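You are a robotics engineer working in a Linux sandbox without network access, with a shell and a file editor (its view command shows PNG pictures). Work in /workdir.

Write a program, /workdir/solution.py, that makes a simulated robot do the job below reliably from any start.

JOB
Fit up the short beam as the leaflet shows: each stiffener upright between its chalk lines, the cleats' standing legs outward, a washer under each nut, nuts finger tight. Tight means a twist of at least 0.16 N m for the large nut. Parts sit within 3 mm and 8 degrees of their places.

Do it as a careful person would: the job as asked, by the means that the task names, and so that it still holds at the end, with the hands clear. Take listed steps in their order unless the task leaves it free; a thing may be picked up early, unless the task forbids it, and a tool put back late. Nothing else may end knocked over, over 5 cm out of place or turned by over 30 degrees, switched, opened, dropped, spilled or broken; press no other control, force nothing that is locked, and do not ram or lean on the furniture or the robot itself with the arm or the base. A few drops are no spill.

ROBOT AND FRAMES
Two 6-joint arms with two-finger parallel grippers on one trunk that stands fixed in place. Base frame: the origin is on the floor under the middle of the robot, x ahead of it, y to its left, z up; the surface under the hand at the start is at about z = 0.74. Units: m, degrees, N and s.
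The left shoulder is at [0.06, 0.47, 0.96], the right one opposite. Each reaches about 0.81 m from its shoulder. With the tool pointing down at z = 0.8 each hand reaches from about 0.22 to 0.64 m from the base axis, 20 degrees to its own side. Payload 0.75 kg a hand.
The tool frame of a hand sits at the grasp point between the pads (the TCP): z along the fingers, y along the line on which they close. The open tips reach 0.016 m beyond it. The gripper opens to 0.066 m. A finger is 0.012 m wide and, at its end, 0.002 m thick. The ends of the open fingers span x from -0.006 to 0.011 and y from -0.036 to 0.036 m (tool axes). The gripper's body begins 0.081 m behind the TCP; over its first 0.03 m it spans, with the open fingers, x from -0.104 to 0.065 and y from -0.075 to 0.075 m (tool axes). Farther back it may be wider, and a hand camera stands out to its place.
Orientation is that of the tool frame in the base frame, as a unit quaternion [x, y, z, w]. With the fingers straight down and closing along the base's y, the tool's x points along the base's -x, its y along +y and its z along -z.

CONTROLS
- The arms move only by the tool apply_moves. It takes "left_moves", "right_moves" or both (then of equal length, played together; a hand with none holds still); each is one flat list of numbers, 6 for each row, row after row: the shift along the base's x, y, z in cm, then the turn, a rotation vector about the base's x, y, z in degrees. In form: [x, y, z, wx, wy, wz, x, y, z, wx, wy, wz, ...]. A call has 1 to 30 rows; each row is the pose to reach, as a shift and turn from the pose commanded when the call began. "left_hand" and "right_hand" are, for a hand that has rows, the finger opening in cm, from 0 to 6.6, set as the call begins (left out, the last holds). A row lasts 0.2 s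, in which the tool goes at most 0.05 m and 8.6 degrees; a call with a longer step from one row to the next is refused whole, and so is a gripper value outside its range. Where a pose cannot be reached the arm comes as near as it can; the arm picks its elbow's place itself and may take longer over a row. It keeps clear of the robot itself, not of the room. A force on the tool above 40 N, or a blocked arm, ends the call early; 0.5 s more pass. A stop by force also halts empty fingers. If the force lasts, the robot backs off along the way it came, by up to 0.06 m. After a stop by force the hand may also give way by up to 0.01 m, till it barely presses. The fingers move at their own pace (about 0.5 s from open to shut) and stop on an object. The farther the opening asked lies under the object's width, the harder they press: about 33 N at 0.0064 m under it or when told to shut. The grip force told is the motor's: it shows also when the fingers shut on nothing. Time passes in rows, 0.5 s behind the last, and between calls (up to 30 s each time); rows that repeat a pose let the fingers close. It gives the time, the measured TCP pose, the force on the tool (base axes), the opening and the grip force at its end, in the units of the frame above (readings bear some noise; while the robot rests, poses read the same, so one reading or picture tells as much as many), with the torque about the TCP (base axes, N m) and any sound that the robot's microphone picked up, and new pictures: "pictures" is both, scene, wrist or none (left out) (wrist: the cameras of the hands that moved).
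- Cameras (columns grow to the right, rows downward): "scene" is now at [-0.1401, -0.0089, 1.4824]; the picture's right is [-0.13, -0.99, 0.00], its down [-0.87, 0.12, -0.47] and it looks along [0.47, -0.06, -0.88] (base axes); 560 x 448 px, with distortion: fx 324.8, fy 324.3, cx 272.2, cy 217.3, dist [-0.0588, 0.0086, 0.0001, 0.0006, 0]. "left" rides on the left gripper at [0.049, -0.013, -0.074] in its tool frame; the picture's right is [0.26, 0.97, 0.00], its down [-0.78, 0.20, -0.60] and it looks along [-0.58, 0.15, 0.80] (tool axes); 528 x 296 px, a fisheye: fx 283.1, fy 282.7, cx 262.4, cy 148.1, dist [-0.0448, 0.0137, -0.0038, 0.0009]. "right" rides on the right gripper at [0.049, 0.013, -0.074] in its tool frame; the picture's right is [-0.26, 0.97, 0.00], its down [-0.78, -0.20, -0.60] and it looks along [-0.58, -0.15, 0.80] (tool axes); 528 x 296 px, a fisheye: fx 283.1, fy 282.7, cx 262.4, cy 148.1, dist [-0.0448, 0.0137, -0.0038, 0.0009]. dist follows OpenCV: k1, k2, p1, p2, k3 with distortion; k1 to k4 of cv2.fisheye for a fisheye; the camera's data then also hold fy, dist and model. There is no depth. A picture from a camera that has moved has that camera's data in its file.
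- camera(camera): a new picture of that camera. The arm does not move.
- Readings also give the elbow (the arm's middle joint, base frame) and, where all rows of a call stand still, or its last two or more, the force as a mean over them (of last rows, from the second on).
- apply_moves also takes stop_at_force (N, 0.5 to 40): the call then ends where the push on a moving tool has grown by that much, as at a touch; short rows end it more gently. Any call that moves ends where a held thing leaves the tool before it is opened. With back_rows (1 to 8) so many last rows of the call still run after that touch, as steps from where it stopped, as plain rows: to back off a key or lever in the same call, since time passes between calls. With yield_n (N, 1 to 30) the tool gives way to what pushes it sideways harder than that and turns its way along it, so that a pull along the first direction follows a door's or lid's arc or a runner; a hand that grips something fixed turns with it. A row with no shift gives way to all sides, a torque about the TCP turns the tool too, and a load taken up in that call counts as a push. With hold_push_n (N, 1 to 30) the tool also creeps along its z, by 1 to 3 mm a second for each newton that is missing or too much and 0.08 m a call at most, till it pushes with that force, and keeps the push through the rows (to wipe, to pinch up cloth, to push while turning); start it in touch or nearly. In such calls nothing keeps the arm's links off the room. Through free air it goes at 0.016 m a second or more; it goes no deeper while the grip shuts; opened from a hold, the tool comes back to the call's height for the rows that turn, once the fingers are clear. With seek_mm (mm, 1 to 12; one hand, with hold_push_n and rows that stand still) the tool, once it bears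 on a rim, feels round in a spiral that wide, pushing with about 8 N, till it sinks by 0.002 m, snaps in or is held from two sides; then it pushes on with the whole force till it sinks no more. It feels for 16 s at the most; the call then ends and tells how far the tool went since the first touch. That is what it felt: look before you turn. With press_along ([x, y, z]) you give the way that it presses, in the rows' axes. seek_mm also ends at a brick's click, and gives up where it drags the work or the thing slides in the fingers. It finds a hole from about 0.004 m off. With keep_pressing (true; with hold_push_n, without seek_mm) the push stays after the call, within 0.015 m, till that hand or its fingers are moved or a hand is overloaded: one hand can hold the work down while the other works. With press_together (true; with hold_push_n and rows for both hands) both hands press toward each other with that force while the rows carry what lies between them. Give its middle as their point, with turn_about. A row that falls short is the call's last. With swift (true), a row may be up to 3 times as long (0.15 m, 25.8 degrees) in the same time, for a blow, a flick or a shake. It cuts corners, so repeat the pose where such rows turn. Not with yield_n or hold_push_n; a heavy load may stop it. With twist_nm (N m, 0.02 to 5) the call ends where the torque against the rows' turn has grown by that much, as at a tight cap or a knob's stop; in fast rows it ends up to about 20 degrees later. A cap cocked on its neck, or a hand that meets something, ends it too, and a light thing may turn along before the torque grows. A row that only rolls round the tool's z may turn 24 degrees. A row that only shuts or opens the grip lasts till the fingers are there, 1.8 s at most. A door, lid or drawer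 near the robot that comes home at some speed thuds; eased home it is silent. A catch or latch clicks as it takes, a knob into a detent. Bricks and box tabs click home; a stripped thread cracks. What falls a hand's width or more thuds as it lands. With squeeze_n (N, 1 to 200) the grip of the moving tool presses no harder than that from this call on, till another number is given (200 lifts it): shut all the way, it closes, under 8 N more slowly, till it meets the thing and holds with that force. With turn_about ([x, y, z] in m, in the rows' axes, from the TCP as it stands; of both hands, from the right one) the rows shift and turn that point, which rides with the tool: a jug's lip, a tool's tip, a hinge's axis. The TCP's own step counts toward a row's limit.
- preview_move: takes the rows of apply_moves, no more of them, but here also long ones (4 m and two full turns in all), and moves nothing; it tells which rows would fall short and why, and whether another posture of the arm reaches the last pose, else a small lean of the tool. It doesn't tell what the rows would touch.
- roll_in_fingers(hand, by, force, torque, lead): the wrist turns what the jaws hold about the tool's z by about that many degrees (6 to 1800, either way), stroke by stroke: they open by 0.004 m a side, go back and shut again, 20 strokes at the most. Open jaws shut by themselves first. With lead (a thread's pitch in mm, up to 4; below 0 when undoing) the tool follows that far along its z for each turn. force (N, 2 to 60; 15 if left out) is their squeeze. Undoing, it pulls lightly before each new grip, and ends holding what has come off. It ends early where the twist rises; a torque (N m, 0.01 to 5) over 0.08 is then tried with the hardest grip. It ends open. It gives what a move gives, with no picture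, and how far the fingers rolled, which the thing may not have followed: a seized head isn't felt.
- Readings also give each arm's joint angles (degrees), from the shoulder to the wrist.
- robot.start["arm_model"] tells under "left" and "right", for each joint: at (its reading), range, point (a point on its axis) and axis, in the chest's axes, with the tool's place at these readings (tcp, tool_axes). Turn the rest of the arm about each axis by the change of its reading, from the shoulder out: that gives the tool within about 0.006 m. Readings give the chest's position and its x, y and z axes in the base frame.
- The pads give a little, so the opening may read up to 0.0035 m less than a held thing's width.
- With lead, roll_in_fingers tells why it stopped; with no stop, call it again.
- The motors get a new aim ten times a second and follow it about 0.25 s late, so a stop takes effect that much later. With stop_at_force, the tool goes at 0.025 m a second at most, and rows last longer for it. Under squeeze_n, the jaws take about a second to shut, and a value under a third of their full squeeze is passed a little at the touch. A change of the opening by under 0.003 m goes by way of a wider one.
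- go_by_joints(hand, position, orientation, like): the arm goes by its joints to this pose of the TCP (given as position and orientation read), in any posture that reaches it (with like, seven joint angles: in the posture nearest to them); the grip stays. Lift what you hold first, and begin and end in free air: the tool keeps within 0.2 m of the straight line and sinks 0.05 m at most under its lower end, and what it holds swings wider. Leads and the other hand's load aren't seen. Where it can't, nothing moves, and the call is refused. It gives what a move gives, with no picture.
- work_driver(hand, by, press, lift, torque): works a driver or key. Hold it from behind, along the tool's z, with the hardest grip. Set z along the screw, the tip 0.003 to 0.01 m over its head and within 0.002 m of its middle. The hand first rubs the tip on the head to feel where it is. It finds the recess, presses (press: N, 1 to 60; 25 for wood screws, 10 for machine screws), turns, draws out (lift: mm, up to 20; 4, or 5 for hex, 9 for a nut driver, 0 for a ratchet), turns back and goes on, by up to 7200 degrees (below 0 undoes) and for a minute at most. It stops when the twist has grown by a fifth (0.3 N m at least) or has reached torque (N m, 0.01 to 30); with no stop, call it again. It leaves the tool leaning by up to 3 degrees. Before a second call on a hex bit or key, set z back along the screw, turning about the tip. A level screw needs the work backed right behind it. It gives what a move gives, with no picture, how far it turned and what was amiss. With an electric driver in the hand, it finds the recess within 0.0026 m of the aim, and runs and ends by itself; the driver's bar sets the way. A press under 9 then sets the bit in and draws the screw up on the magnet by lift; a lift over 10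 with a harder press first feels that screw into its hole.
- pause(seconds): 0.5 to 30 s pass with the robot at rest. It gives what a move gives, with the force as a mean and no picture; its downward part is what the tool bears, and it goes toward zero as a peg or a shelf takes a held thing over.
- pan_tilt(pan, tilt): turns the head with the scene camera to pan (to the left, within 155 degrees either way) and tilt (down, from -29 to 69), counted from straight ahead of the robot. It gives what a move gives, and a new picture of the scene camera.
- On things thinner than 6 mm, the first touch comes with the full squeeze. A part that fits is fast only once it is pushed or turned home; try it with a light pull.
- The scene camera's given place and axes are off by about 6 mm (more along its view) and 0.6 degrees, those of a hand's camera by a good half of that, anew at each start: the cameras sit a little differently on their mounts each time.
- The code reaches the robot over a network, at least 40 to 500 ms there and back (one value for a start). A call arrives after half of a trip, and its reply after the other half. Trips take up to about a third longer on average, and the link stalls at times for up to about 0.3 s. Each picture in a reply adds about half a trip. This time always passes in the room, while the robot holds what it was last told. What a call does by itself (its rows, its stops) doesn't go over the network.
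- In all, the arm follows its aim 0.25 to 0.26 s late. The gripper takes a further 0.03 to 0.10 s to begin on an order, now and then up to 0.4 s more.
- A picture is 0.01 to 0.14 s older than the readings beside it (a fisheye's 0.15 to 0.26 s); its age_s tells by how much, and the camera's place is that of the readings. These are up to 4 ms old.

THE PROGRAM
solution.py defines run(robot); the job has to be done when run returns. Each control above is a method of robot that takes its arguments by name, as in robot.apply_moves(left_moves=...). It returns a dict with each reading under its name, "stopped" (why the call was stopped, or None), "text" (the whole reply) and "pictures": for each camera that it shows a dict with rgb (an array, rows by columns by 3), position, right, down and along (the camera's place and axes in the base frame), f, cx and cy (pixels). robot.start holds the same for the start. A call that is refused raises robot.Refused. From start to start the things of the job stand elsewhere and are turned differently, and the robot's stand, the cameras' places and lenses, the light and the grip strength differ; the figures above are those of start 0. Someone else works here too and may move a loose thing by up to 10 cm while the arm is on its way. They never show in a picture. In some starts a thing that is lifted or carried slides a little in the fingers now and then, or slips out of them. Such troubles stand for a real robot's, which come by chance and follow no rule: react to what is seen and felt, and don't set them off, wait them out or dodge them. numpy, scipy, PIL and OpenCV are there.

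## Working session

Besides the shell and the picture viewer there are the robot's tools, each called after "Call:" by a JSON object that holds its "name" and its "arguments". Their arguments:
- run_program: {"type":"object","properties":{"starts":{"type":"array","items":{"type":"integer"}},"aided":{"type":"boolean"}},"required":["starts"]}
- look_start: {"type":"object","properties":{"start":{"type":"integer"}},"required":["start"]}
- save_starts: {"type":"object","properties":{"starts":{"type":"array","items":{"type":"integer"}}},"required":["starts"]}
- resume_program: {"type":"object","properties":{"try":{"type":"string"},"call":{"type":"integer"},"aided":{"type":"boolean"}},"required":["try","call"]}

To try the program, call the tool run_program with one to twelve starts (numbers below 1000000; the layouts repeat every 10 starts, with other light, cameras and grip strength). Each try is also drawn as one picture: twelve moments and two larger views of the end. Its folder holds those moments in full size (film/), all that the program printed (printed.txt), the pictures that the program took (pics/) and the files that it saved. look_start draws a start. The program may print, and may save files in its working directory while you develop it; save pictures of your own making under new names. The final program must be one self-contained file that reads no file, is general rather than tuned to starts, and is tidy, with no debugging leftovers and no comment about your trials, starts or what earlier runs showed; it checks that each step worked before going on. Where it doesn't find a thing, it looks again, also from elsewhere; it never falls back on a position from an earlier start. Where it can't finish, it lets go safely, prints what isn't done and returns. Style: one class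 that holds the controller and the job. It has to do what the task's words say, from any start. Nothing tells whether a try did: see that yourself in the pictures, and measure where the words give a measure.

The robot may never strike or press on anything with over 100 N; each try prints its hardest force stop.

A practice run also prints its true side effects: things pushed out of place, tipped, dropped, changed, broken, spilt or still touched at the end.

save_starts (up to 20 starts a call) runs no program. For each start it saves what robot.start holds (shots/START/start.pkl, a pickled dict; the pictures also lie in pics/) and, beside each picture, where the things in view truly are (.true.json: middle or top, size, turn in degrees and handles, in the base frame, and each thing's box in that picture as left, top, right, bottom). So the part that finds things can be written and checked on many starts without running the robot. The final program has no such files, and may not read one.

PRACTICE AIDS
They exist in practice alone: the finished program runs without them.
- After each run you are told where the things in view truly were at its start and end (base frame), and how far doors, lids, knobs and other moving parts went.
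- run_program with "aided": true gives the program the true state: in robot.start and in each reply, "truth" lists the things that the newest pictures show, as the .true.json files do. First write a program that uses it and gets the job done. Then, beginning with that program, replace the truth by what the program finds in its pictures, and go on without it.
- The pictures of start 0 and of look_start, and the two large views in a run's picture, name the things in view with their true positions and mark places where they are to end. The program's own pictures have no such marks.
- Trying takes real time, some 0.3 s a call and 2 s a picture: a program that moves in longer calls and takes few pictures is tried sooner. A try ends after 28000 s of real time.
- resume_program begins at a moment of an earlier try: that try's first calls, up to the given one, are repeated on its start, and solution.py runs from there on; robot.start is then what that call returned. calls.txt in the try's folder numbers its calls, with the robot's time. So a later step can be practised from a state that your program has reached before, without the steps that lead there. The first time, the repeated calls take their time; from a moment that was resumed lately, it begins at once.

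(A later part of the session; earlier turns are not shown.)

```bash
cd /workdir && cat src/f_plan.py
```

```text
    # ------------------------------------------------------------ planning
    # A way is a grip with the tool's pose at one place, and a cost.

    def solids(self, *without, fixed=True):
        """All that stands on the bench, but for what the hands hold."""
        away = [*without, *(arm.part for arm in self.arms.values())]
        solids = [body for thing in self.things if all(thing is not other for other in away)
                  for body in placed(SHAPES[thing.kind], thing.pose)]
        return solids + (placed(SHAPES["beam"], self.beam) + [PLATFORM]) * fixed

    def strain(self, hand, tool, rise=0.0, load=0.0):
        """How hard a pose, one that much higher and lifting a load there are: from 0 for easy to 1 at the limits."""
        span = stretch(hand, tool)
        if not 0.2 < span < REACH:
            return np.inf
        q = self.motor_angles(hand, tool)
        heavy = shoulder_torque(hand, q, load) - self.arms[hand].strength + 1.25 if load else 0
        q = q / DEG
        return max((span - 0.54) / (REACH - 0.54), (-q[2] - 50) / 16, (q[1] - 55) / 14.3, (abs(q[3]) - 60) / 40,
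                   (30 - q[4]) / 18, (q[4] - 100) / 20, (abs(q[5]) - 130) / 33, heavy,
                   self.strain(hand, shifted(tool, rise * UP)) if rise else 0)

    @staticmethod
    def room(hand, opening, tool, solids):
        """How freely the hand stands at a pose; that its fingertips come close to a floor does not count."""
        return clearance(hand_shape(hand, opening), shifted(tool, 0.002 * UP), solids + [BENCH_TOP])

    def way_at(self, kind, pose, grip, solids, rise, load=0.0, blockers=()):
        """The best way to hold a part at a pose by a grip and raise it, with a view past the blockers."""
        reached, ways = [], []
        for turn in range(0, 360, {"washer": 20, "nut": 10}.get(kind, PERIOD[kind])):
            tool = pose @ level((0, 0, 0), turn * DEG) @ grip.pose
            if (strain := self.strain(grip.hand, tool, rise, load)) < 1:
                off_flats, wrist = abs(wrap(turn, PERIOD[kind])), to_polar(grip.hand, tool)[3] / np.pi
                reached.append((strain ** 2 + 0.3 * wrist ** 2 + 0.06 * off_flats, tool))
        for cost, tool in sorted(reached, key=lambda option: option[0]):
            if ways and cost > cheapest(ways).cost:
                break
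            room = self.room(grip.hand, grip.opening, tool, solids)
            if room > 0.002:
                eye = carry(tool, MOUNT[grip.hand][:3, 3] - 0.04 * UP)
                unseen = hidden(blockers, eye, carry(pose, SHAPES[kind].points[::5]), 0).mean()
                ways.append(SimpleNamespace(grip=grip, tool=tool, cost=cost + 2 * unseen + max(2 - room / 0.0025, 0)))
        return cheapest(ways)

    def sweep(self, grip, point, opening, solids, rise, margin=0.002):
        """The widest range of turns (low, high) through which a hand can take a round part at a point, or None."""
        middle = bearing_of(grip.hand, point) - heading_of(grip.pose)

        def works(turn):
            tool = level(point, middle + turn * DEG) @ grip.pose
            return self.strain(grip.hand, tool, rise) < 1 and self.room(grip.hand, opening, tool, solids) > margin

        for step in (12, 2):
            turns = np.arange(-180, 180, step)
            starts, ends = np.flatnonzero(np.diff(np.r_[0, list(map(works, turns)), 0])).reshape(-1, 2).T
            if len(starts):
                low, high = turns[starts[np.argmax(ends - starts)]], turns[ends[np.argmax(ends - starts)] - 1]
                while works(low - 1):
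                    low -= 1
                while works(high + 1):
                    high += 1
                return middle + low * DEG, middle + high * DEG
        return None

    def way_to_seat(self, kind, seat, grip, solids):
        """A washer is let go over its seat, higher where room is short; a nut is set on the top of its stud."""
        facts = KINDS[kind]
        if kind in ("stiffener", "cleat"):
            return self.way_at(kind, seat, grip, solids, facts.hover)
        for rise in (0.005, 0.009, 0.013, 0.016) if kind == "washer" else (facts.entry - facts.probe,):
            point = seat[:3, 3] + rise * UP
            turns = self.sweep(grip, point, facts.release, solids, facts.hover - rise)
            if turns and turns[1] - turns[0] > 3 * DEG:
                low, high = turns
                spare = min(20 * DEG, (high - low) / 2)
                turn = high - spare / 2 if kind == "nut" else np.clip(-heading_of(grip.pose), low + spare, high - spare)
                return SimpleNamespace(grip=grip, tool=level(point, turn) @ grip.pose,
                                       cost=0.4 / (high - low) + 50 * rise * (kind == "washer"))
        return None

    def ways_to_take(self, part, grips, rise, load):
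        others = self.solids(part)
        solids = others + placed(SHAPES[part.kind], part.pose) * (not self.fallen(part))
        ways = [way for grip in grips if (way := self.way_at(part.kind, part.pose, grip, solids, rise, load, others))]
        for way in ways:
            way.cost += way.grip.cost
        return sorted(ways, key=lambda way: way.cost)

    @staticmethod
    def fallen(part):
        return rest_of(part.kind, part.pose) > 0

    def sits_in(self, part, seat):
        """Whether a stiffener stands in the beam so near a seat that it need only be slid there."""
        off = np.abs(carry(inverse(seat), part.pose[:3, 3]))
        square = abs(part.pose[:3, 0] @ seat[:3, 0]) > 0.93 and lean_of(part.pose) < 8 * DEG
        return part.kind == "stiffener" and square and (off < (0.006, 0.03, 0.025)).all()

    def on_bench(self, pose):
        return pose[2, 3] < self.beam[2, 3] - BEARER + 0.002

    def can_lift(self, part, pose):
        """Whether the beam leaves the way up free."""
        thing, solids = SHAPES[part.kind], placed(SHAPES["beam"], self.beam)
        lowest = carry(pose, thing.points)[:, 2].min()
        if not self.on_bench(frame(lowest * UP)) or not lies_evenly(part.kind, pose, 8 * DEG):
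            return True
        return all(clearance(thing, shifted(pose, rise * UP), solids) > 0.0025 for rise in (0.006, 0.02, 0.05))

    def well_on_bench(self, part, pose):
        return depth_in(self.bench, carry(pose, SHAPES[part.kind].points[::3]) + 0.05 * UP).min() > 0.018

    def free_spots(self, part, leans=()):
        """Poses on the bench where the part would lie clear of all else; upright, unless leans are given."""
        yaws = np.arange(0, 360 if leans else PERIOD[part.kind], 30 if leans or KINDS[part.kind].mass else 360) * DEG
        thing, solids, spots = SHAPES[part.kind], self.solids(part), []
        rows = np.arange(0.27, self.beam[0, 3] + 0.06, 0.025 if part.kind == "stiffener" else 0.04)
        for x, y, yaw, lean in product(rows, np.arange(-0.5, 0.51, 0.05), yaws, leans or [np.eye(3)]):
            pose = frame((x, y, self.beam[2, 3] - BEARER - (thing.points @ lean[2]).min()), rot_z(yaw) @ lean)
            if self.well_on_bench(part, pose) and clearance(thing, pose, solids, 0.03) > (0.028 if leans else 0.016):
                spots.append(pose)
        return spots

    def way_down(self, part, grip, here, spots):
        """The best way to put a part on one of these spots from the tool's pose here, or None."""
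        hand, solids, ways = grip.hand, self.solids(part), []
        q = self.motor_angles(hand, here)
        for spot in sorted(spots, key=lambda spot: apart(spot, here)):
            if way := self.way_at(part.kind, spot, grip, solids, 0.025):
                raising = max(q[1] - self.motor_angles(hand, way.tool)[1], 0) * self.overloaded(hand, q)
                way.cost += 5 * apart(spot, here) + 20 * raising + lean_of(spot) % (np.pi / 2)
                ways.append(way)
            if len(ways) > 60:
                break
        return cheapest(ways)

    def slides(self, part, first=0.0):
        """Poses to which the part can slide straight, each with the room that it has there."""
        thing, slides = SHAPES[part.kind], []
        floor = carry(part.pose, thing.points)[:, 2].min()
        solids = [body for body in self.solids(part) if body.high[2] > floor + 0.0015]
        now = min(clearance(thing, part.pose, solids), 0.002) - 0.0005
        for angle in first + np.arange(12) * np.pi / 6:
            for centimetres in range(1, 13):
                pose = shifted(part.pose, centimetres / 100 * rot_z(angle)[:, 0])
                room = clearance(thing, pose, solids, 0.03)
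                if room < now:
                    break
                if centimetres % 3 == 0 and self.can_lift(part, pose) and self.well_on_bench(part, pose):
                    slides.append((pose, room))
        return slides

    def rakes(self, part, shift):
        """The ways for the shut fingertips to stand behind a part, or a cleat's crest, and move it by a shift."""
        points, ahead = carry(part.pose, filling(part.kind)), shift / np.linalg.norm(shift)
        middle, top, across = points.mean(0), points[:, 2].max(), np.cross(UP, ahead)
        height = top - 0.012 if part.kind == "cleat" else points[:, 2].min() + 0.0015
        solids, itself = self.solids(part), placed(SHAPES[part.kind], part.pose)
        for share in (0, 0.15, -0.15, 0.33, -0.33):
            aside = share * np.ptp(points @ across)
            line_up = points[(np.abs((points - middle) @ across - aside) < 0.006) & (points[:, 2] > height - 0.002)]
            if not len(line_up):
                continue
            point = np.r_[(middle + aside * across + ((line_up - middle) @ ahead).min() * ahead)[:2], height]
            for hand, tilt, turn in product(SIDE, (0, -15, 12, 24, 34, 44), range(-90, 91, 30)):
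                tool = pointing(point, bearing_of(hand, point) + turn * DEG, tilt * DEG) @ frame((-0.005, 0, -TIP))
                if self.strain(hand, tool) > 1:
                    continue
                starts = (shifted(tool, -back * ahead) for back in np.arange(0.004, 0.04, 0.003))
                tool = next((pose for pose in starts if clearance(hand_shape(hand, 0.0), pose, itself) > 0.002), tool)
                track = [shifted(tool, along * shift) for along in (0, 0.5, 1)]
                strain = max(self.strain(hand, pose, 0.03) for pose in track)
                if strain < 1 and min(self.room(hand, 0.0, pose, solids) for pose in track) > 0.003:
                    yield SimpleNamespace(grip=SimpleNamespace(hand=hand, opening=0.0), shift=shift,
                                          tool=shifted(tool, (top - height + 0.005) * UP), dip=top - height + 0.005,
                                          cost=strain ** 2 + (tilt / 50) ** 2 + abs(turn) / 300 + 40 * abs(aside))

    def way_to_shove(self, part, grips):
        """The best rake that brings a part within reach of these grips, or nearer to that."""
        home, goals, ways = part.pose, [], []
        side = home[:3, int(part.kind == "cleat")]
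        for part.pose, room in self.slides(part, np.arctan2(side[1], side[0])):
            if (length := apart(part.pose, home)) < 0.07:
                shift, far = (part.pose - home)[:3, 3], min(apart(part.pose, frame(at)) for at in SHOULDER.values())
                along = (shift @ side / length) ** 2 * (KINDS[part.kind].mass > 0)
                cost = 2 * (not self.ways_to_take(part, grips, 0.02, 0.0)) + 25 * max(far - 0.48, 0) - 60 * room
                goals.append((cost + 3 * length + 4 * along * (1.1 - along), shift))
        part.pose = home
        for cost, shift in sorted(goals, key=lambda goal: goal[0]):
            if ways and cost > cheapest(ways).cost - 0.3:
                break
            for way in self.rakes(part, shift):
                way.cost += cost
                ways.append(way)
        return cheapest(ways)

    def detour(self, part, takes, onward, dragging):
        """The best leg to a place on the bench where one of the onward ways (if any are given) can take the part.
        A nut that may be wedged under the beam is best pulled square to it, and by a jaw's face."""
        wedged = part.kind == "nut" and not self.can_lift(part, part.pose)
        takes, onward = ([way for hand in SIDE for way in [way for way in ways if way.grip.hand == hand][:5]]
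                         for ways in (takes, sorted(onward, key=lambda way: way.cost + way.grip.cost)))

        def leg_to(spot, solids):
            there = solids and solids + placed(SHAPES[part.kind], spot)
            rest = min((way.cost + way.grip.cost + take.cost for way in onward
                        if (take := self.way_at(part.kind, spot, way.grip, there, 0.02, KINDS[part.kind].mass))),
                       default=None)
            if not onward:
                rest = 20 * min(abs(apart(spot, frame(point)) - 0.42) for point in SHOULDER.values())
            legs = []
            for take in takes if rest is not None else ():
                hand, slid = take.grip.hand, shifted(take.tool, spot[:3, 3] - part.pose[:3, 3])
                if not dragging:
                    put = self.way_at(part.kind, spot, take.grip, solids, 0.02)
                elif self.strain(hand, slid) < 1 and self.room(hand, take.grip.opening, slid, solids) > 0.002:
                    way = (slid - take.tool)[:3, 3] / apart(spot, part.pose)
                    slant, across = abs(np.prod(way @ self.beam[:3, :2])), 1 - abs(way @ slid[:3, 1])
                    cost = self.strain(hand, slid) ** 2 + wedged * (16 * slant + 2 * across)
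                    put = SimpleNamespace(tool=slid, cost=cost)
                else:
                    put = None
                if put:
                    legs.append(SimpleNamespace(take=take, put=put.tool, manner="drag" if dragging else "relay",
                                                cost=1.5 + take.cost + put.cost + rest + apart(spot, part.pose)))
            return cheapest(legs)

        spots = [pose for pose, room in self.slides(part) if room > 0.01] if dragging else self.free_spots(part)
        ranked = sorted((leg.cost, index) for index, spot in enumerate(spots) if (leg := leg_to(spot, [])))
        solids, legs = self.solids(part), []
        for cost, index in ranked:
            if legs and cost > cheapest(legs).cost - 0.3:
                break
            legs += filter(None, [leg_to(spots[index], solids)])
        return cheapest(legs)

    def plan(self, part, seat, burden=1.0):
        """The next leg of a part's way: straight to its seat, else carried or dragged to a better place.
        The arm must be able to lift that share of its weight."""
        kind, solids, on_bench = part.kind, self.solids(part), self.on_bench(part.pose)
        grips = grips_for(kind, not part.holder)
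        rise = KINDS[kind].hover if part.pose[2, 3] > self.beam[2, 3] + 0.02 else 0.02
        rise, load = (0.01, 0.0) if self.sits_in(part, seat) else (rise, burden * KINDS[kind].mass)
        takes = self.ways_to_take(part, grips, rise, load) if self.can_lift(part, part.pose) else []
        legs = []
        for take in takes:
            if legs and take.cost > cheapest(legs).cost:
                break
            if put := self.way_to_seat(kind, seat, take.grip, solids):
                legs.append(SimpleNamespace(take=take, put=put.tool, manner="seat", cost=take.cost + put.cost))
        if legs and cheapest(legs).cost < 3 or self.sits_in(part, seat):
            return cheapest(legs)
        onward = list(filter(None, (self.way_to_seat(kind, seat, grip, solids) for grip in grips_for(kind, True))))
        if takes and onward:
            legs += filter(None, [self.detour(part, takes, onward, False)])
        if not legs and onward and on_bench and kind != "washer":
            takes = self.ways_to_take(part, grips_for(kind, True, True), 0.0, 0.0)
            return self.detour(part, takes, onward, True) or self.detour(part, takes, [], True)
        return cheapest(legs)
```

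```bash
cd /workdir && cat src/b_shapes.py
```

```text
# ---------------------------------------------------------------- shapes of the things
# An edge is a table of samples: place (3), step to the next sample (3), is-a-bright-line, weight.
# A solid is a convex body with its planes and corners. A post is a cylinder, whose outline depends on the view.

def line(a, b, step=0.003, bright=False, weight=1.0):
    a, b = np.array(a, float), np.array(b, float)
    count = max(2, round(np.linalg.norm(b - a) / step))
    places = a + np.outer((np.arange(count) + 0.5) / count, b - a)
    return np.c_[places, np.tile(np.r_[(b - a) / count, bright, weight], (count, 1))]


def path(corners, closed=False, **style):
    corners = list(corners) + [corners[0]] * closed
    return np.vstack([line(a, b, **style) for a, b in zip(corners, corners[1:])])


def ring(centre, radius, count=24, axes=(0, 1), weight=1.0):
    angle = (np.arange(count) + 0.5) * 2 * np.pi / count
    u, v = np.eye(3)[list(axes)]
    out = np.outer(np.cos(angle), u) + np.outer(np.sin(angle), v)
    ahead = np.outer(-np.sin(angle), u) + np.outer(np.cos(angle), v)
    return np.c_[np.array(centre) + radius * out, ahead * radius * 2 * np.pi / count, np.tile([0, weight], (count, 1))]


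def solid(planes, corners):
    return SimpleNamespace(planes=planes, corners=corners, low=corners.min(0), high=corners.max(0))


def hull(corners):
    body = ConvexHull(np.array(corners, float))
    distinct = np.unique(np.round(body.equations, 6), axis=0, return_index=True)[1]
    return solid(body.equations[distinct], body.points[body.vertices])


def box(low, high):
    return hull(list(product(*zip(low, high))))


def drum(x, y, radius, low, high):
    return hull([(x + radius * np.cos(a), y + radius * np.sin(a), z)
                 for a in np.arange(16) * np.pi / 8 for z in (low, high)])


def rectangle(half_x, half_y, z):
    return [(-half_x, -half_y, z), (half_x, -half_y, z), (half_x, half_y, z), (-half_x, half_y, z)]


def wire(body, step):
    """Points along the edges of a solid."""
    faces = ConvexHull(body.corners).simplices
    pairs = {tuple(sorted((face[i], face[i - 1]))) for face in faces for i in range(3)}
    return np.vstack([body.corners] + [line(*body.corners[list(pair)], step)[:, :3] for pair in sorted(pairs)])


def shape(edges=(), solids=(), posts=(), step=None):
    """With a step, the shape also gets points to test against the solids of others."""
    return SimpleNamespace(edges=np.vstack([np.zeros((0, 8)), *edges]), solids=list(solids), posts=list(posts),
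                           points=np.vstack([wire(body, step) for body in solids]) if step else None)


def placed(thing, pose):
    return [solid(body.planes @ inverse(pose), carry(pose, body.corners)) for body in thing.solids]


def depth_in(body, points):
    """How deep points lie in a solid; below zero outside."""
    return -(points @ body.planes[:, :3].T + body.planes[:, 3]).max(1)


def joined(thing, other, pose):
    """One shape of a thing and another that stands at this pose in its frame."""
    edges = np.c_[carry(pose, other.edges[:, :3]), other.edges[:, 3:6] @ pose[:3, :3].T, other.edges[:, 6:]]
    return shape([thing.edges, edges], thing.solids + placed(other, pose), thing.posts, step=0.007)


def clearance(thing, pose, solids, enough=0.012):
    points, back, least = carry(pose, thing.points), inverse(pose), enough
    low, high = points.min(0) - enough, points.max(0) + enough
    for body in solids:
        if (body.low < high).all() and (body.high > low).all():
            corners = carry(back, body.corners)
            near = points[((points > body.low - enough) & (points < body.high + enough)).all(1)]
            least = min(least, -depth_in(body, near).max(initial=-enough),
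                        *(-depth_in(own, corners).max() for own in thing.solids))
    return least


# The beam's frame lies under its middle, on the bearers, with y along it.
BENCH_Z, FARTHEST, BEARER, FLANGE_TOP, WEB_TOP, STUD_TOP = 0.74, 0.85, 0.012, 0.082, 0.0435, 0.0684
HALF_LENGTH, HALF_OUTER, HALF_INNER = 0.2, 0.08, 0.0726
STUD_X, STUD_Y, CHALK_Y = 0.028, 0.15, 0.045


def beam_shape():
    end, outer, inner, fillet = HALF_LENGTH, HALF_OUTER, HALF_INNER, 0.0053
    edges, posts = [], []
    solids = [box((-inner, -end, FLANGE_TOP - WEB_TOP), (inner, end, WEB_TOP))]
    for a in (-1, 1):
        solids += [box((a * inner, -end, 0), (a * outer, end, FLANGE_TOP)),
                   box((-0.1, a * 0.08, -BEARER), (0.1, a * 0.12, 0))]
        for x, z, weight in ((outer, FLANGE_TOP, 1), (inner, FLANGE_TOP, 1), (outer, 0, 0.5),
                             (inner, WEB_TOP + fillet, 0.5)):
            edges.append(line((a * x, -end, z), (a * x, end, z), 0.004, weight=weight))
        edges.append(line((-0.066, a * end, WEB_TOP), (0.066, a * end, WEB_TOP)))
        for b in (-1, 1):
            chalk, x, y = a * CHALK_Y + b * 0.0075, a * STUD_X, b * STUD_Y
            edges += [line((a * outer, b * end, 0), (a * outer, b * end, FLANGE_TOP)),
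                      line((a * inner, b * end, WEB_TOP + fillet), (a * inner, b * end, FLANGE_TOP)),
                      line((-0.06, chalk, WEB_TOP), (0.06, chalk, WEB_TOP), bright=True),
                      line((a * inner, chalk, FLANGE_TOP), (a * outer, chalk, FLANGE_TOP), bright=True),
                      path([(a * 0.083, b * 0.08, 0), (a * 0.1, b * 0.08, 0), (a * 0.1, b * 0.12, 0),
                            (a * 0.083, b * 0.12, 0)], weight=0.4),
                      ring((x, y, STUD_TOP), 0.00592, weight=2)]
            solids.append(drum(x, y, 0.008, WEB_TOP, STUD_TOP - 0.001))
            posts.append((np.array([x, y, WEB_TOP]), np.array([x, y, STUD_TOP - 0.002]), 0.008))
    return shape(edges, solids, posts)


# The frame of any other thing lies in the middle of its underside.
PLATE_HALF, PLATE_THICK, PLATE_TALL = 0.072, 0.008, 0.038
CLEAT_BACK, CLEAT_HALF, CLEAT_TALL, CLEAT_THICK, CLEAT_HOLE_X = 0.0375, 0.055, 0.05, 0.006, -0.0125
WASHER_RADIUS, WASHER_THICK = 0.015, 0.004
NUT_FLATS, NUT_TALL, PITCH = 0.024, 0.013, 0.002
SLOT_Z, PEG_Z, PEGS_X = 0.003, 0.016, (np.arange(4) - 1.5) * 0.054
PEGS, SLOT = [level((x, 0, PEG_Z)) for x in PEGS_X], level((0, 0, SLOT_Z))


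def plate_shape(snipe=0.008):
    a, b, top = PLATE_HALF, PLATE_THICK / 2, PLATE_TALL
    profile = [(-a, top), (-a, snipe), (snipe - a, 0), (a - snipe, 0), (a, snipe), (a, top)]
    edges = [path([(x, y, z) for x, z in profile], closed=True) for y in (-b, b)]
    edges += [line((x, -b, top), (x, b, top), 0.0015, weight=2) for x in (-a, a)]
    return shape(edges, [hull([(x, y, z) for x, z in profile for y in (-b, b)])], step=0.005)


def cleat_shape(bore=0.0089, hole_z=0.0314):
    """The standing leg is at the +x end."""
    back, half, tall, thick = CLEAT_BACK, CLEAT_HALF, CLEAT_TALL, CLEAT_THICK
    profile = [(-back, 0), (-back, thick), (back - thick, thick), (back - thick, tall), (back, tall), (back, 0)]
    edges = [path([(x, y, z) for x, z in profile], closed=True) for y in (-half, half)]
    edges += [line((x, -half, z), (x, half, z), weight=0.6 if z == 0 else 1) for x, z in profile]
    for y in (-STUD_X, STUD_X):
        edges += [ring((CLEAT_HOLE_X, y, z), bore, weight=2) for z in (0, thick)]
        edges += [ring((x, y, hole_z), bore, axes=(1, 2), weight=0.6) for x in (back - thick, back)]
    legs = [box((-back, -half, 0), (back, half, thick)), box((back - thick, -half, 0), (back, half, tall))]
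    return shape(edges, legs, step=0.005)


def washer_shape(bore=0.0086):
    top = WASHER_THICK
    return shape([ring((0, 0, top), WASHER_RADIUS, 40), ring((0, 0, top), bore, 28),
                  ring((0, 0, 0), WASHER_RADIUS, 40, weight=0.7)], [drum(0, 0, WASHER_RADIUS, 0, top)], step=0.02)


def nut_shape(bore=0.008):
    """A flat faces along x."""
    corners = [(NUT_FLATS / np.sqrt(3) * np.cos(a), NUT_FLATS / np.sqrt(3) * np.sin(a))
               for a in (np.arange(6) + 0.5) * np.pi / 3]
    edges = [path([(x, y, z) for x, y in corners], closed=True, step=0.002) for z in (0, NUT_TALL)]
    edges += [line((x, y, 0), (x, y, NUT_TALL), 0.002) for x, y in corners]
    edges += [ring((0, 0, z), bore, weight=0.6) for z in (0, NUT_TALL)]
    return shape(edges, [hull([(x, y, z) for x, y in corners for z in (0, NUT_TALL)])], step=0.007)


def lugs(start, end, half):
    return [path([(a * start, -half, 0.0013), (a * end, -half, 0.0013), (a * end, half, 0.0013),
                  (a * start, half, 0.0013)]) for a in (-1, 1)]


def holder_shape(long=0.0807, half=0.0152, top=0.012):
    edges = [path(rectangle(long, half, top), closed=True), *lugs(long, 0.0947, half)]
    edges += [line((-long, y, 0), (long, y, 0), weight=0.5) for y in (-half, half)]
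    return shape(edges, [box((-long, -half, 0), (long, half, top)), box((-0.095, -half, 0), (0.095, half, 0.002))])


def rack_shape(long=0.1, half=0.0165, top=0.004):
    edges = [path(rectangle(long, half, top), closed=True), *lugs(long, 0.1145, half)]
    edges += [ring((x, 0, PEG_Z + WASHER_THICK), 0.008, 12) for x in PEGS_X]
    posts = [drum(x, 0, 0.0115, top, PEG_Z) for x in PEGS_X]
    return shape(edges, [box((-0.115, -half, 0), (0.115, half, top))] + posts)


def leaflet_shape(half=0.2125, foot=-0.0893, head=0.06, top=0.266):
    """The sheet leans back toward +x."""
    sheet = [(foot, -half, 0), (head, -half, top), (head, half, top), (foot, half, 0)]
    return shape([path(sheet, closed=True, step=0.006)], [hull(sheet + [(0.1, -0.1, 0), (0.1, 0.1, 0)])])


SHAPES = {"beam": beam_shape(), "holder": holder_shape(), "rack": rack_shape(), "leaflet": leaflet_shape(),
          "stiffener": plate_shape(), "cleat": cleat_shape(), "washer": washer_shape(), "nut": nut_shape()}
SHAPES["full holder"] = joined(SHAPES["holder"], SHAPES["stiffener"], SLOT)
PERIOD = {"beam": 180, "full holder": 180, "rack": 180, "leaflet": 360, "stiffener": 180, "cleat": 360, "washer": 10,
          "nut": 60}
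CHANNEL = shape(solids=[box((-0.085, -0.21, WEB_TOP), (0.085, 0.21, 0.3))])
PLATFORM = box((-0.3, -0.7, 0.7), (0.184, 0.7, 0.862))
BENCH_TOP = box((0, -1, 0.6), (1, 1, BENCH_Z - 0.005))

# How a part can come to rest: upright first. A cleat may also lie on its back, or stand like a tent.
RESTS = {"stiffener": [rot_x(angle * DEG) for angle in (0, 90, -90)], "washer": [np.eye(3)],
         "cleat": [rot_y(angle * DEG) for angle in (0, 90, 212.5)], "nut": [rot_y(angle * DEG) for angle in (0, 90)]}


def rest_of(kind, pose):
    """The number of the rest to which a pose is nearest."""
    return int(np.argmax([rest[2] @ pose[2, :3] for rest in RESTS[kind]]))


def lies_evenly(kind, pose, within):
    return max(rest[2] @ pose[2, :3] for rest in RESTS[kind]) > np.cos(within)


@lru_cache
def filling(kind):
    """Points all through a part."""
    points = []
    for body in SHAPES[kind].solids:
        counts = np.maximum(((body.high - body.low) / 0.007).astype(int) + 1, 2)
        grid = np.array(list(product(*map(np.linspace, body.low, body.high, counts))))
        points += [body.corners, grid[depth_in(body, grid) > -0.0001]]
    return np.vstack(points)


def middle_of(kind, pose):
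    return carry(pose, filling(kind).mean(0))


def middles_apart(kind, pose, other):
    return np.linalg.norm(middle_of(kind, pose) - middle_of(kind, other))


def part_kind(width, opening, mass, tips, lead, seats=(), release=0.0, entry=0.0, probe=0.0, hover=0.05):
    """The fingertips reach down to tips, and lead ahead of the middle when tilted. Seats are in the beam's frame.
    Coming down, the part first meets the beam at entry over its seat, and is surely in after a further probe."""
    return SimpleNamespace(**locals())


STUDS = [(a * STUD_X, b * STUD_Y) for b in (1, -1) for a in (1, -1)]
WASHER_Z, NUT_Z = WEB_TOP + CLEAT_THICK, WEB_TOP + CLEAT_THICK + WASHER_THICK
STEPS = "stiffener", "cleat", "washer", "nut"
KINDS = {
    "stiffener": part_kind(width=PLATE_THICK, opening=0.026, mass=0.34, tips=0.014, lead=0.01, release=0.02,
                           seats=[level((0, a * CHALK_Y, WEB_TOP)) for a in (1, -1)],
                           entry=FLANGE_TOP - WEB_TOP, probe=0.013, hover=0.05),
    "cleat": part_kind(width=CLEAT_THICK, opening=0.026, mass=0.6, tips=0.02, lead=0.012, release=0.02,
                       seats=[level((0, a * (STUD_Y - CLEAT_HOLE_X), WEB_TOP), a * np.pi / 2) for a in (1, -1)],
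                       entry=STUD_TOP - WEB_TOP, probe=0.01, hover=0.048),
    "washer": part_kind(width=2 * WASHER_RADIUS, opening=0.04, mass=0.0, tips=-0.004, lead=0.008, release=0.034,
                        seats=[level((x, y, WASHER_Z)) for x, y in STUDS],
                        entry=STUD_TOP - WASHER_Z, probe=0.009, hover=0.035),
    "nut": part_kind(width=NUT_FLATS, opening=0.036, mass=0.0, tips=0.0035, lead=0.007, release=0.032,
                     seats=[level((x, y, NUT_Z)) for x, y in STUDS], entry=STUD_TOP - NUT_Z, probe=0.003, hover=0.032)}


def grip_pose(kind, tilt, tips, along=0.0, turn=0):
    """The tool's pose in the frame of a part that it holds."""
    lean, heading = np.sin(tilt * DEG), (turn + 90 * (kind in ("cleat", "nut"))) * DEG
    height = tips + max(0.011 * lean, -0.006 * lean)
    middle = np.array([CLEAT_BACK - CLEAT_THICK / 2 if kind == "cleat" else 0, 0, height])
    middle += along * rot_z(heading - wrap(turn * DEG, np.pi) * (kind == "cleat"))[:, 0]
    tool = pointing(middle, heading, tilt * DEG)
    return shifted(tool, rot_z(heading)[:, 0] * KINDS[kind].lead * lean - TIP * tool[:3, 2])


def grips_for(kind, on_floor=False, dragging=False):
    """The grips worth trying on a kind of part. One that only drags it may be off centre and askew."""
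    facts, tilts = KINDS[kind], (0, 10, -10, 20, -20, 25, 30, 33, 36, 40, 43, 46, 50)
    offsets, turns = {"stiffener": ((0, -0.01, -0.02), (0,)), "cleat": ((0, -0.008), (0, 180))}.get(kind, ((0,), (0,)))
    shallow = kind == "washer" and on_floor
    if shallow:
        offsets = (0.003,)
    elif dragging:
        tilts = (0, -15, 15, 25, 35, 45)
        offsets, turns = {"stiffener": ((0, -0.03, 0.03), (0,)), "nut": ((0, -0.003, -0.005), (0,)),
                          "cleat": ((0, -0.025, 0.025, -0.042, 0.042), (0, 180, 25, -25, 155, 205))}[kind]
    grips = []
    for hand, tilt, along, turn in product(SIDE, tilts, offsets, turns):
        tips = 0.0005 if shallow else facts.tips + 0.006 * (kind == "stiffener" and tilt > 42)
        off_centre = (along / 0.0055) ** 2 if kind == "nut" else abs(along) * (15 if dragging else 60)
        cost = (tilt / 40) ** 2 * (1 + 2 * shallow) + off_centre + (turn % 180 > 0)
        grips.append(SimpleNamespace(hand=hand, cost=cost, pose=grip_pose(kind, tilt, tips, along, turn),
                                     width=facts.width, opening=facts.opening + 0.012 * (turn % 180 > 0)))
    return grips


def rescue_grips(kind, rest):
    """Grips on a part that has fallen over, and the attitudes from which it then tips to a better rest.
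    A stiffener is taken by its long edges, a cleat on its back by its toe, and one like a tent by its holes."""
    if kind == "stiffener":
        tips, axes, width, opening = (-0.012, 0.001 - PLATE_THICK / 2, PLATE_TALL / 2), rot_x(-np.pi / 2), 0.038, 0.052
        tilts, leans = (0, 12, -12, 25, 35), ()
    elif kind == "nut":
        tips, axes, width, opening = (0.008, 0, NUT_TALL / 2), rot_y(-np.pi / 2), NUT_FLATS, 0.038
        tilts, leans = (0, 20, -20), (35, 145, 45, 135)
    elif rest == 1:
        tips, axes, width, opening = (-0.006, 0, CLEAT_THICK / 2), rot_y(-np.pi / 2) @ rot_z(np.pi / 2), 0.006, 0.03
        tilts, leans = (0, 20, -20, 35, 45), (35, 44, 52)
    else:
        tips, axes, width, opening = (CLEAT_HOLE_X, 0, 0.007), rot_y(np.pi), 0.038, 0.051
        tilts, leans = (0, 10, -10), (124, 131, 138)
    grips = []
    for hand, tilt, turn in product(SIDE, tilts, (0, np.pi)):
        pose = frame(tips, axes) @ pointing(0.005 * abs(np.sin(tilt * DEG)) * UP, turn, tilt * DEG)
        grips.append(SimpleNamespace(hand=hand, cost=(tilt / 30) ** 2, width=width, opening=opening,
                                     pose=pose @ frame((-0.0045, 0, -TIP))))
    return grips, [rot_y(lean * DEG) for lean in leans]


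def on_nut(way, point, turn):
    """The tool's pose on a nut at a point. Beyond the way's plain turns it rolls about its own z instead."""
    grip, plain = way.grip.pose, np.clip(turn, *way.turns)
    middle = frame(carry(inverse(grip), NUT_TALL / 2 * UP))
    return level(point, plain) @ grip @ middle @ level((0, 0, 0), (turn - plain) / grip[2, 2]) @ inverse(middle)


def screwed(pose, turn):
    """A nut's pose after a clockwise turn on its stud."""
    return level(pose[:3, 3] - PITCH * turn / (2 * np.pi) * UP, yaw_of(pose) - turn)


# The hand in the tool frame; a finger's y counts outward from the jaw's face.
TIP = 0.016


def on_finger(points, side, opening):
    return np.array([(x, side * (opening / 2 + y), z) for x, y, z in points])


@lru_cache(maxsize=64)
def finger_shape(opening):
    """The fingers as the hand's camera sees them."""
    far_edge = [(-0.0009, 0.0001, 0.014), (-0.0103, 0.0027, -0.012), (-0.0204, 0.0055, -0.04)]
    back_edge = [(0.01, 0.003, 0.014), (0.0125, 0.0087, 0.001), (0.0151, 0.0144, -0.012), (0.0184, 0.021, -0.028)]
    tip_edge = [(0.0104, 0, 0.0162), (-0.0001, -0.0001, 0.016)]
    window_edge = [(0.0037, 0.00185, -0.0026), (0.0115, 0.0061, -0.0435)]
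    blade = tip_edge + far_edge + back_edge + [(0.0104, 0.002, TIP), (0, 0.002, TIP), (-0.0103, 0.0144, -0.012),
                                               (0.021, 0.0257, -0.04), (0.0204, 0.0055, -0.038),
                                               (-0.0204, 0.0257, -0.04)]
    heel = [(x, y, z) for x, z in ((0.021, -0.039), (0.031, -0.048), (0.033, -0.056), (0.028, -0.068),
                                   (-0.029, -0.068), (-0.0204, -0.039)) for y in (0.0055, 0.031)]
    edges, bodies = [], []
    for side in (-1, 1):
        edges += [path(on_finger(tip_edge, side, opening), step=0.0013, weight=2)]
        edges += [path(on_finger(points, side, opening), step=0.002) for points in (far_edge, back_edge, window_edge)]
        bodies += [wire(hull(on_finger(points, side, opening)), 0.005) for points in (blade, heel)]
    return shape(edges), bodies


@lru_cache(maxsize=64)
def hand_shape(hand, opening):
    """The room that the hand takes: fingers, rail, camera, housing and wrist."""
    outline = ((-0.006, TIP, 0, 0.002), (0.011, TIP, 0, 0.002), (-0.022, -0.04, 0.004, 0.026),
               (0.032, -0.049, 0.005, 0.028), (-0.025, -0.08, 0.005, 0.03), (0.028, -0.08, 0.005, 0.03))
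    finger = [(x, y, z) for x, z, *sides in outline for y in sides]
    camera = [(x, MOUNT[hand][1, 3] * 1.15 + y, z) for y in (-0.01, 0.01)
              for x, z in ((0.02, -0.085), (0.053, -0.071), (0.066, -0.082), (0.06, -0.097), (0.02, -0.105))]
    solids = [hull(on_finger(finger, side, opening)) for side in (-1, 1)]
    solids += [hull(camera), box((-0.024, -0.075, -0.11), (0.024, 0.075, -0.078)),
               box((-0.104, -0.035, -0.135), (-0.02, 0.035, -0.095)),
               box((-0.035, -0.035, -0.23), (0.035, 0.035, -0.1))]
    return shape(solids=solids, step=0.007)
```

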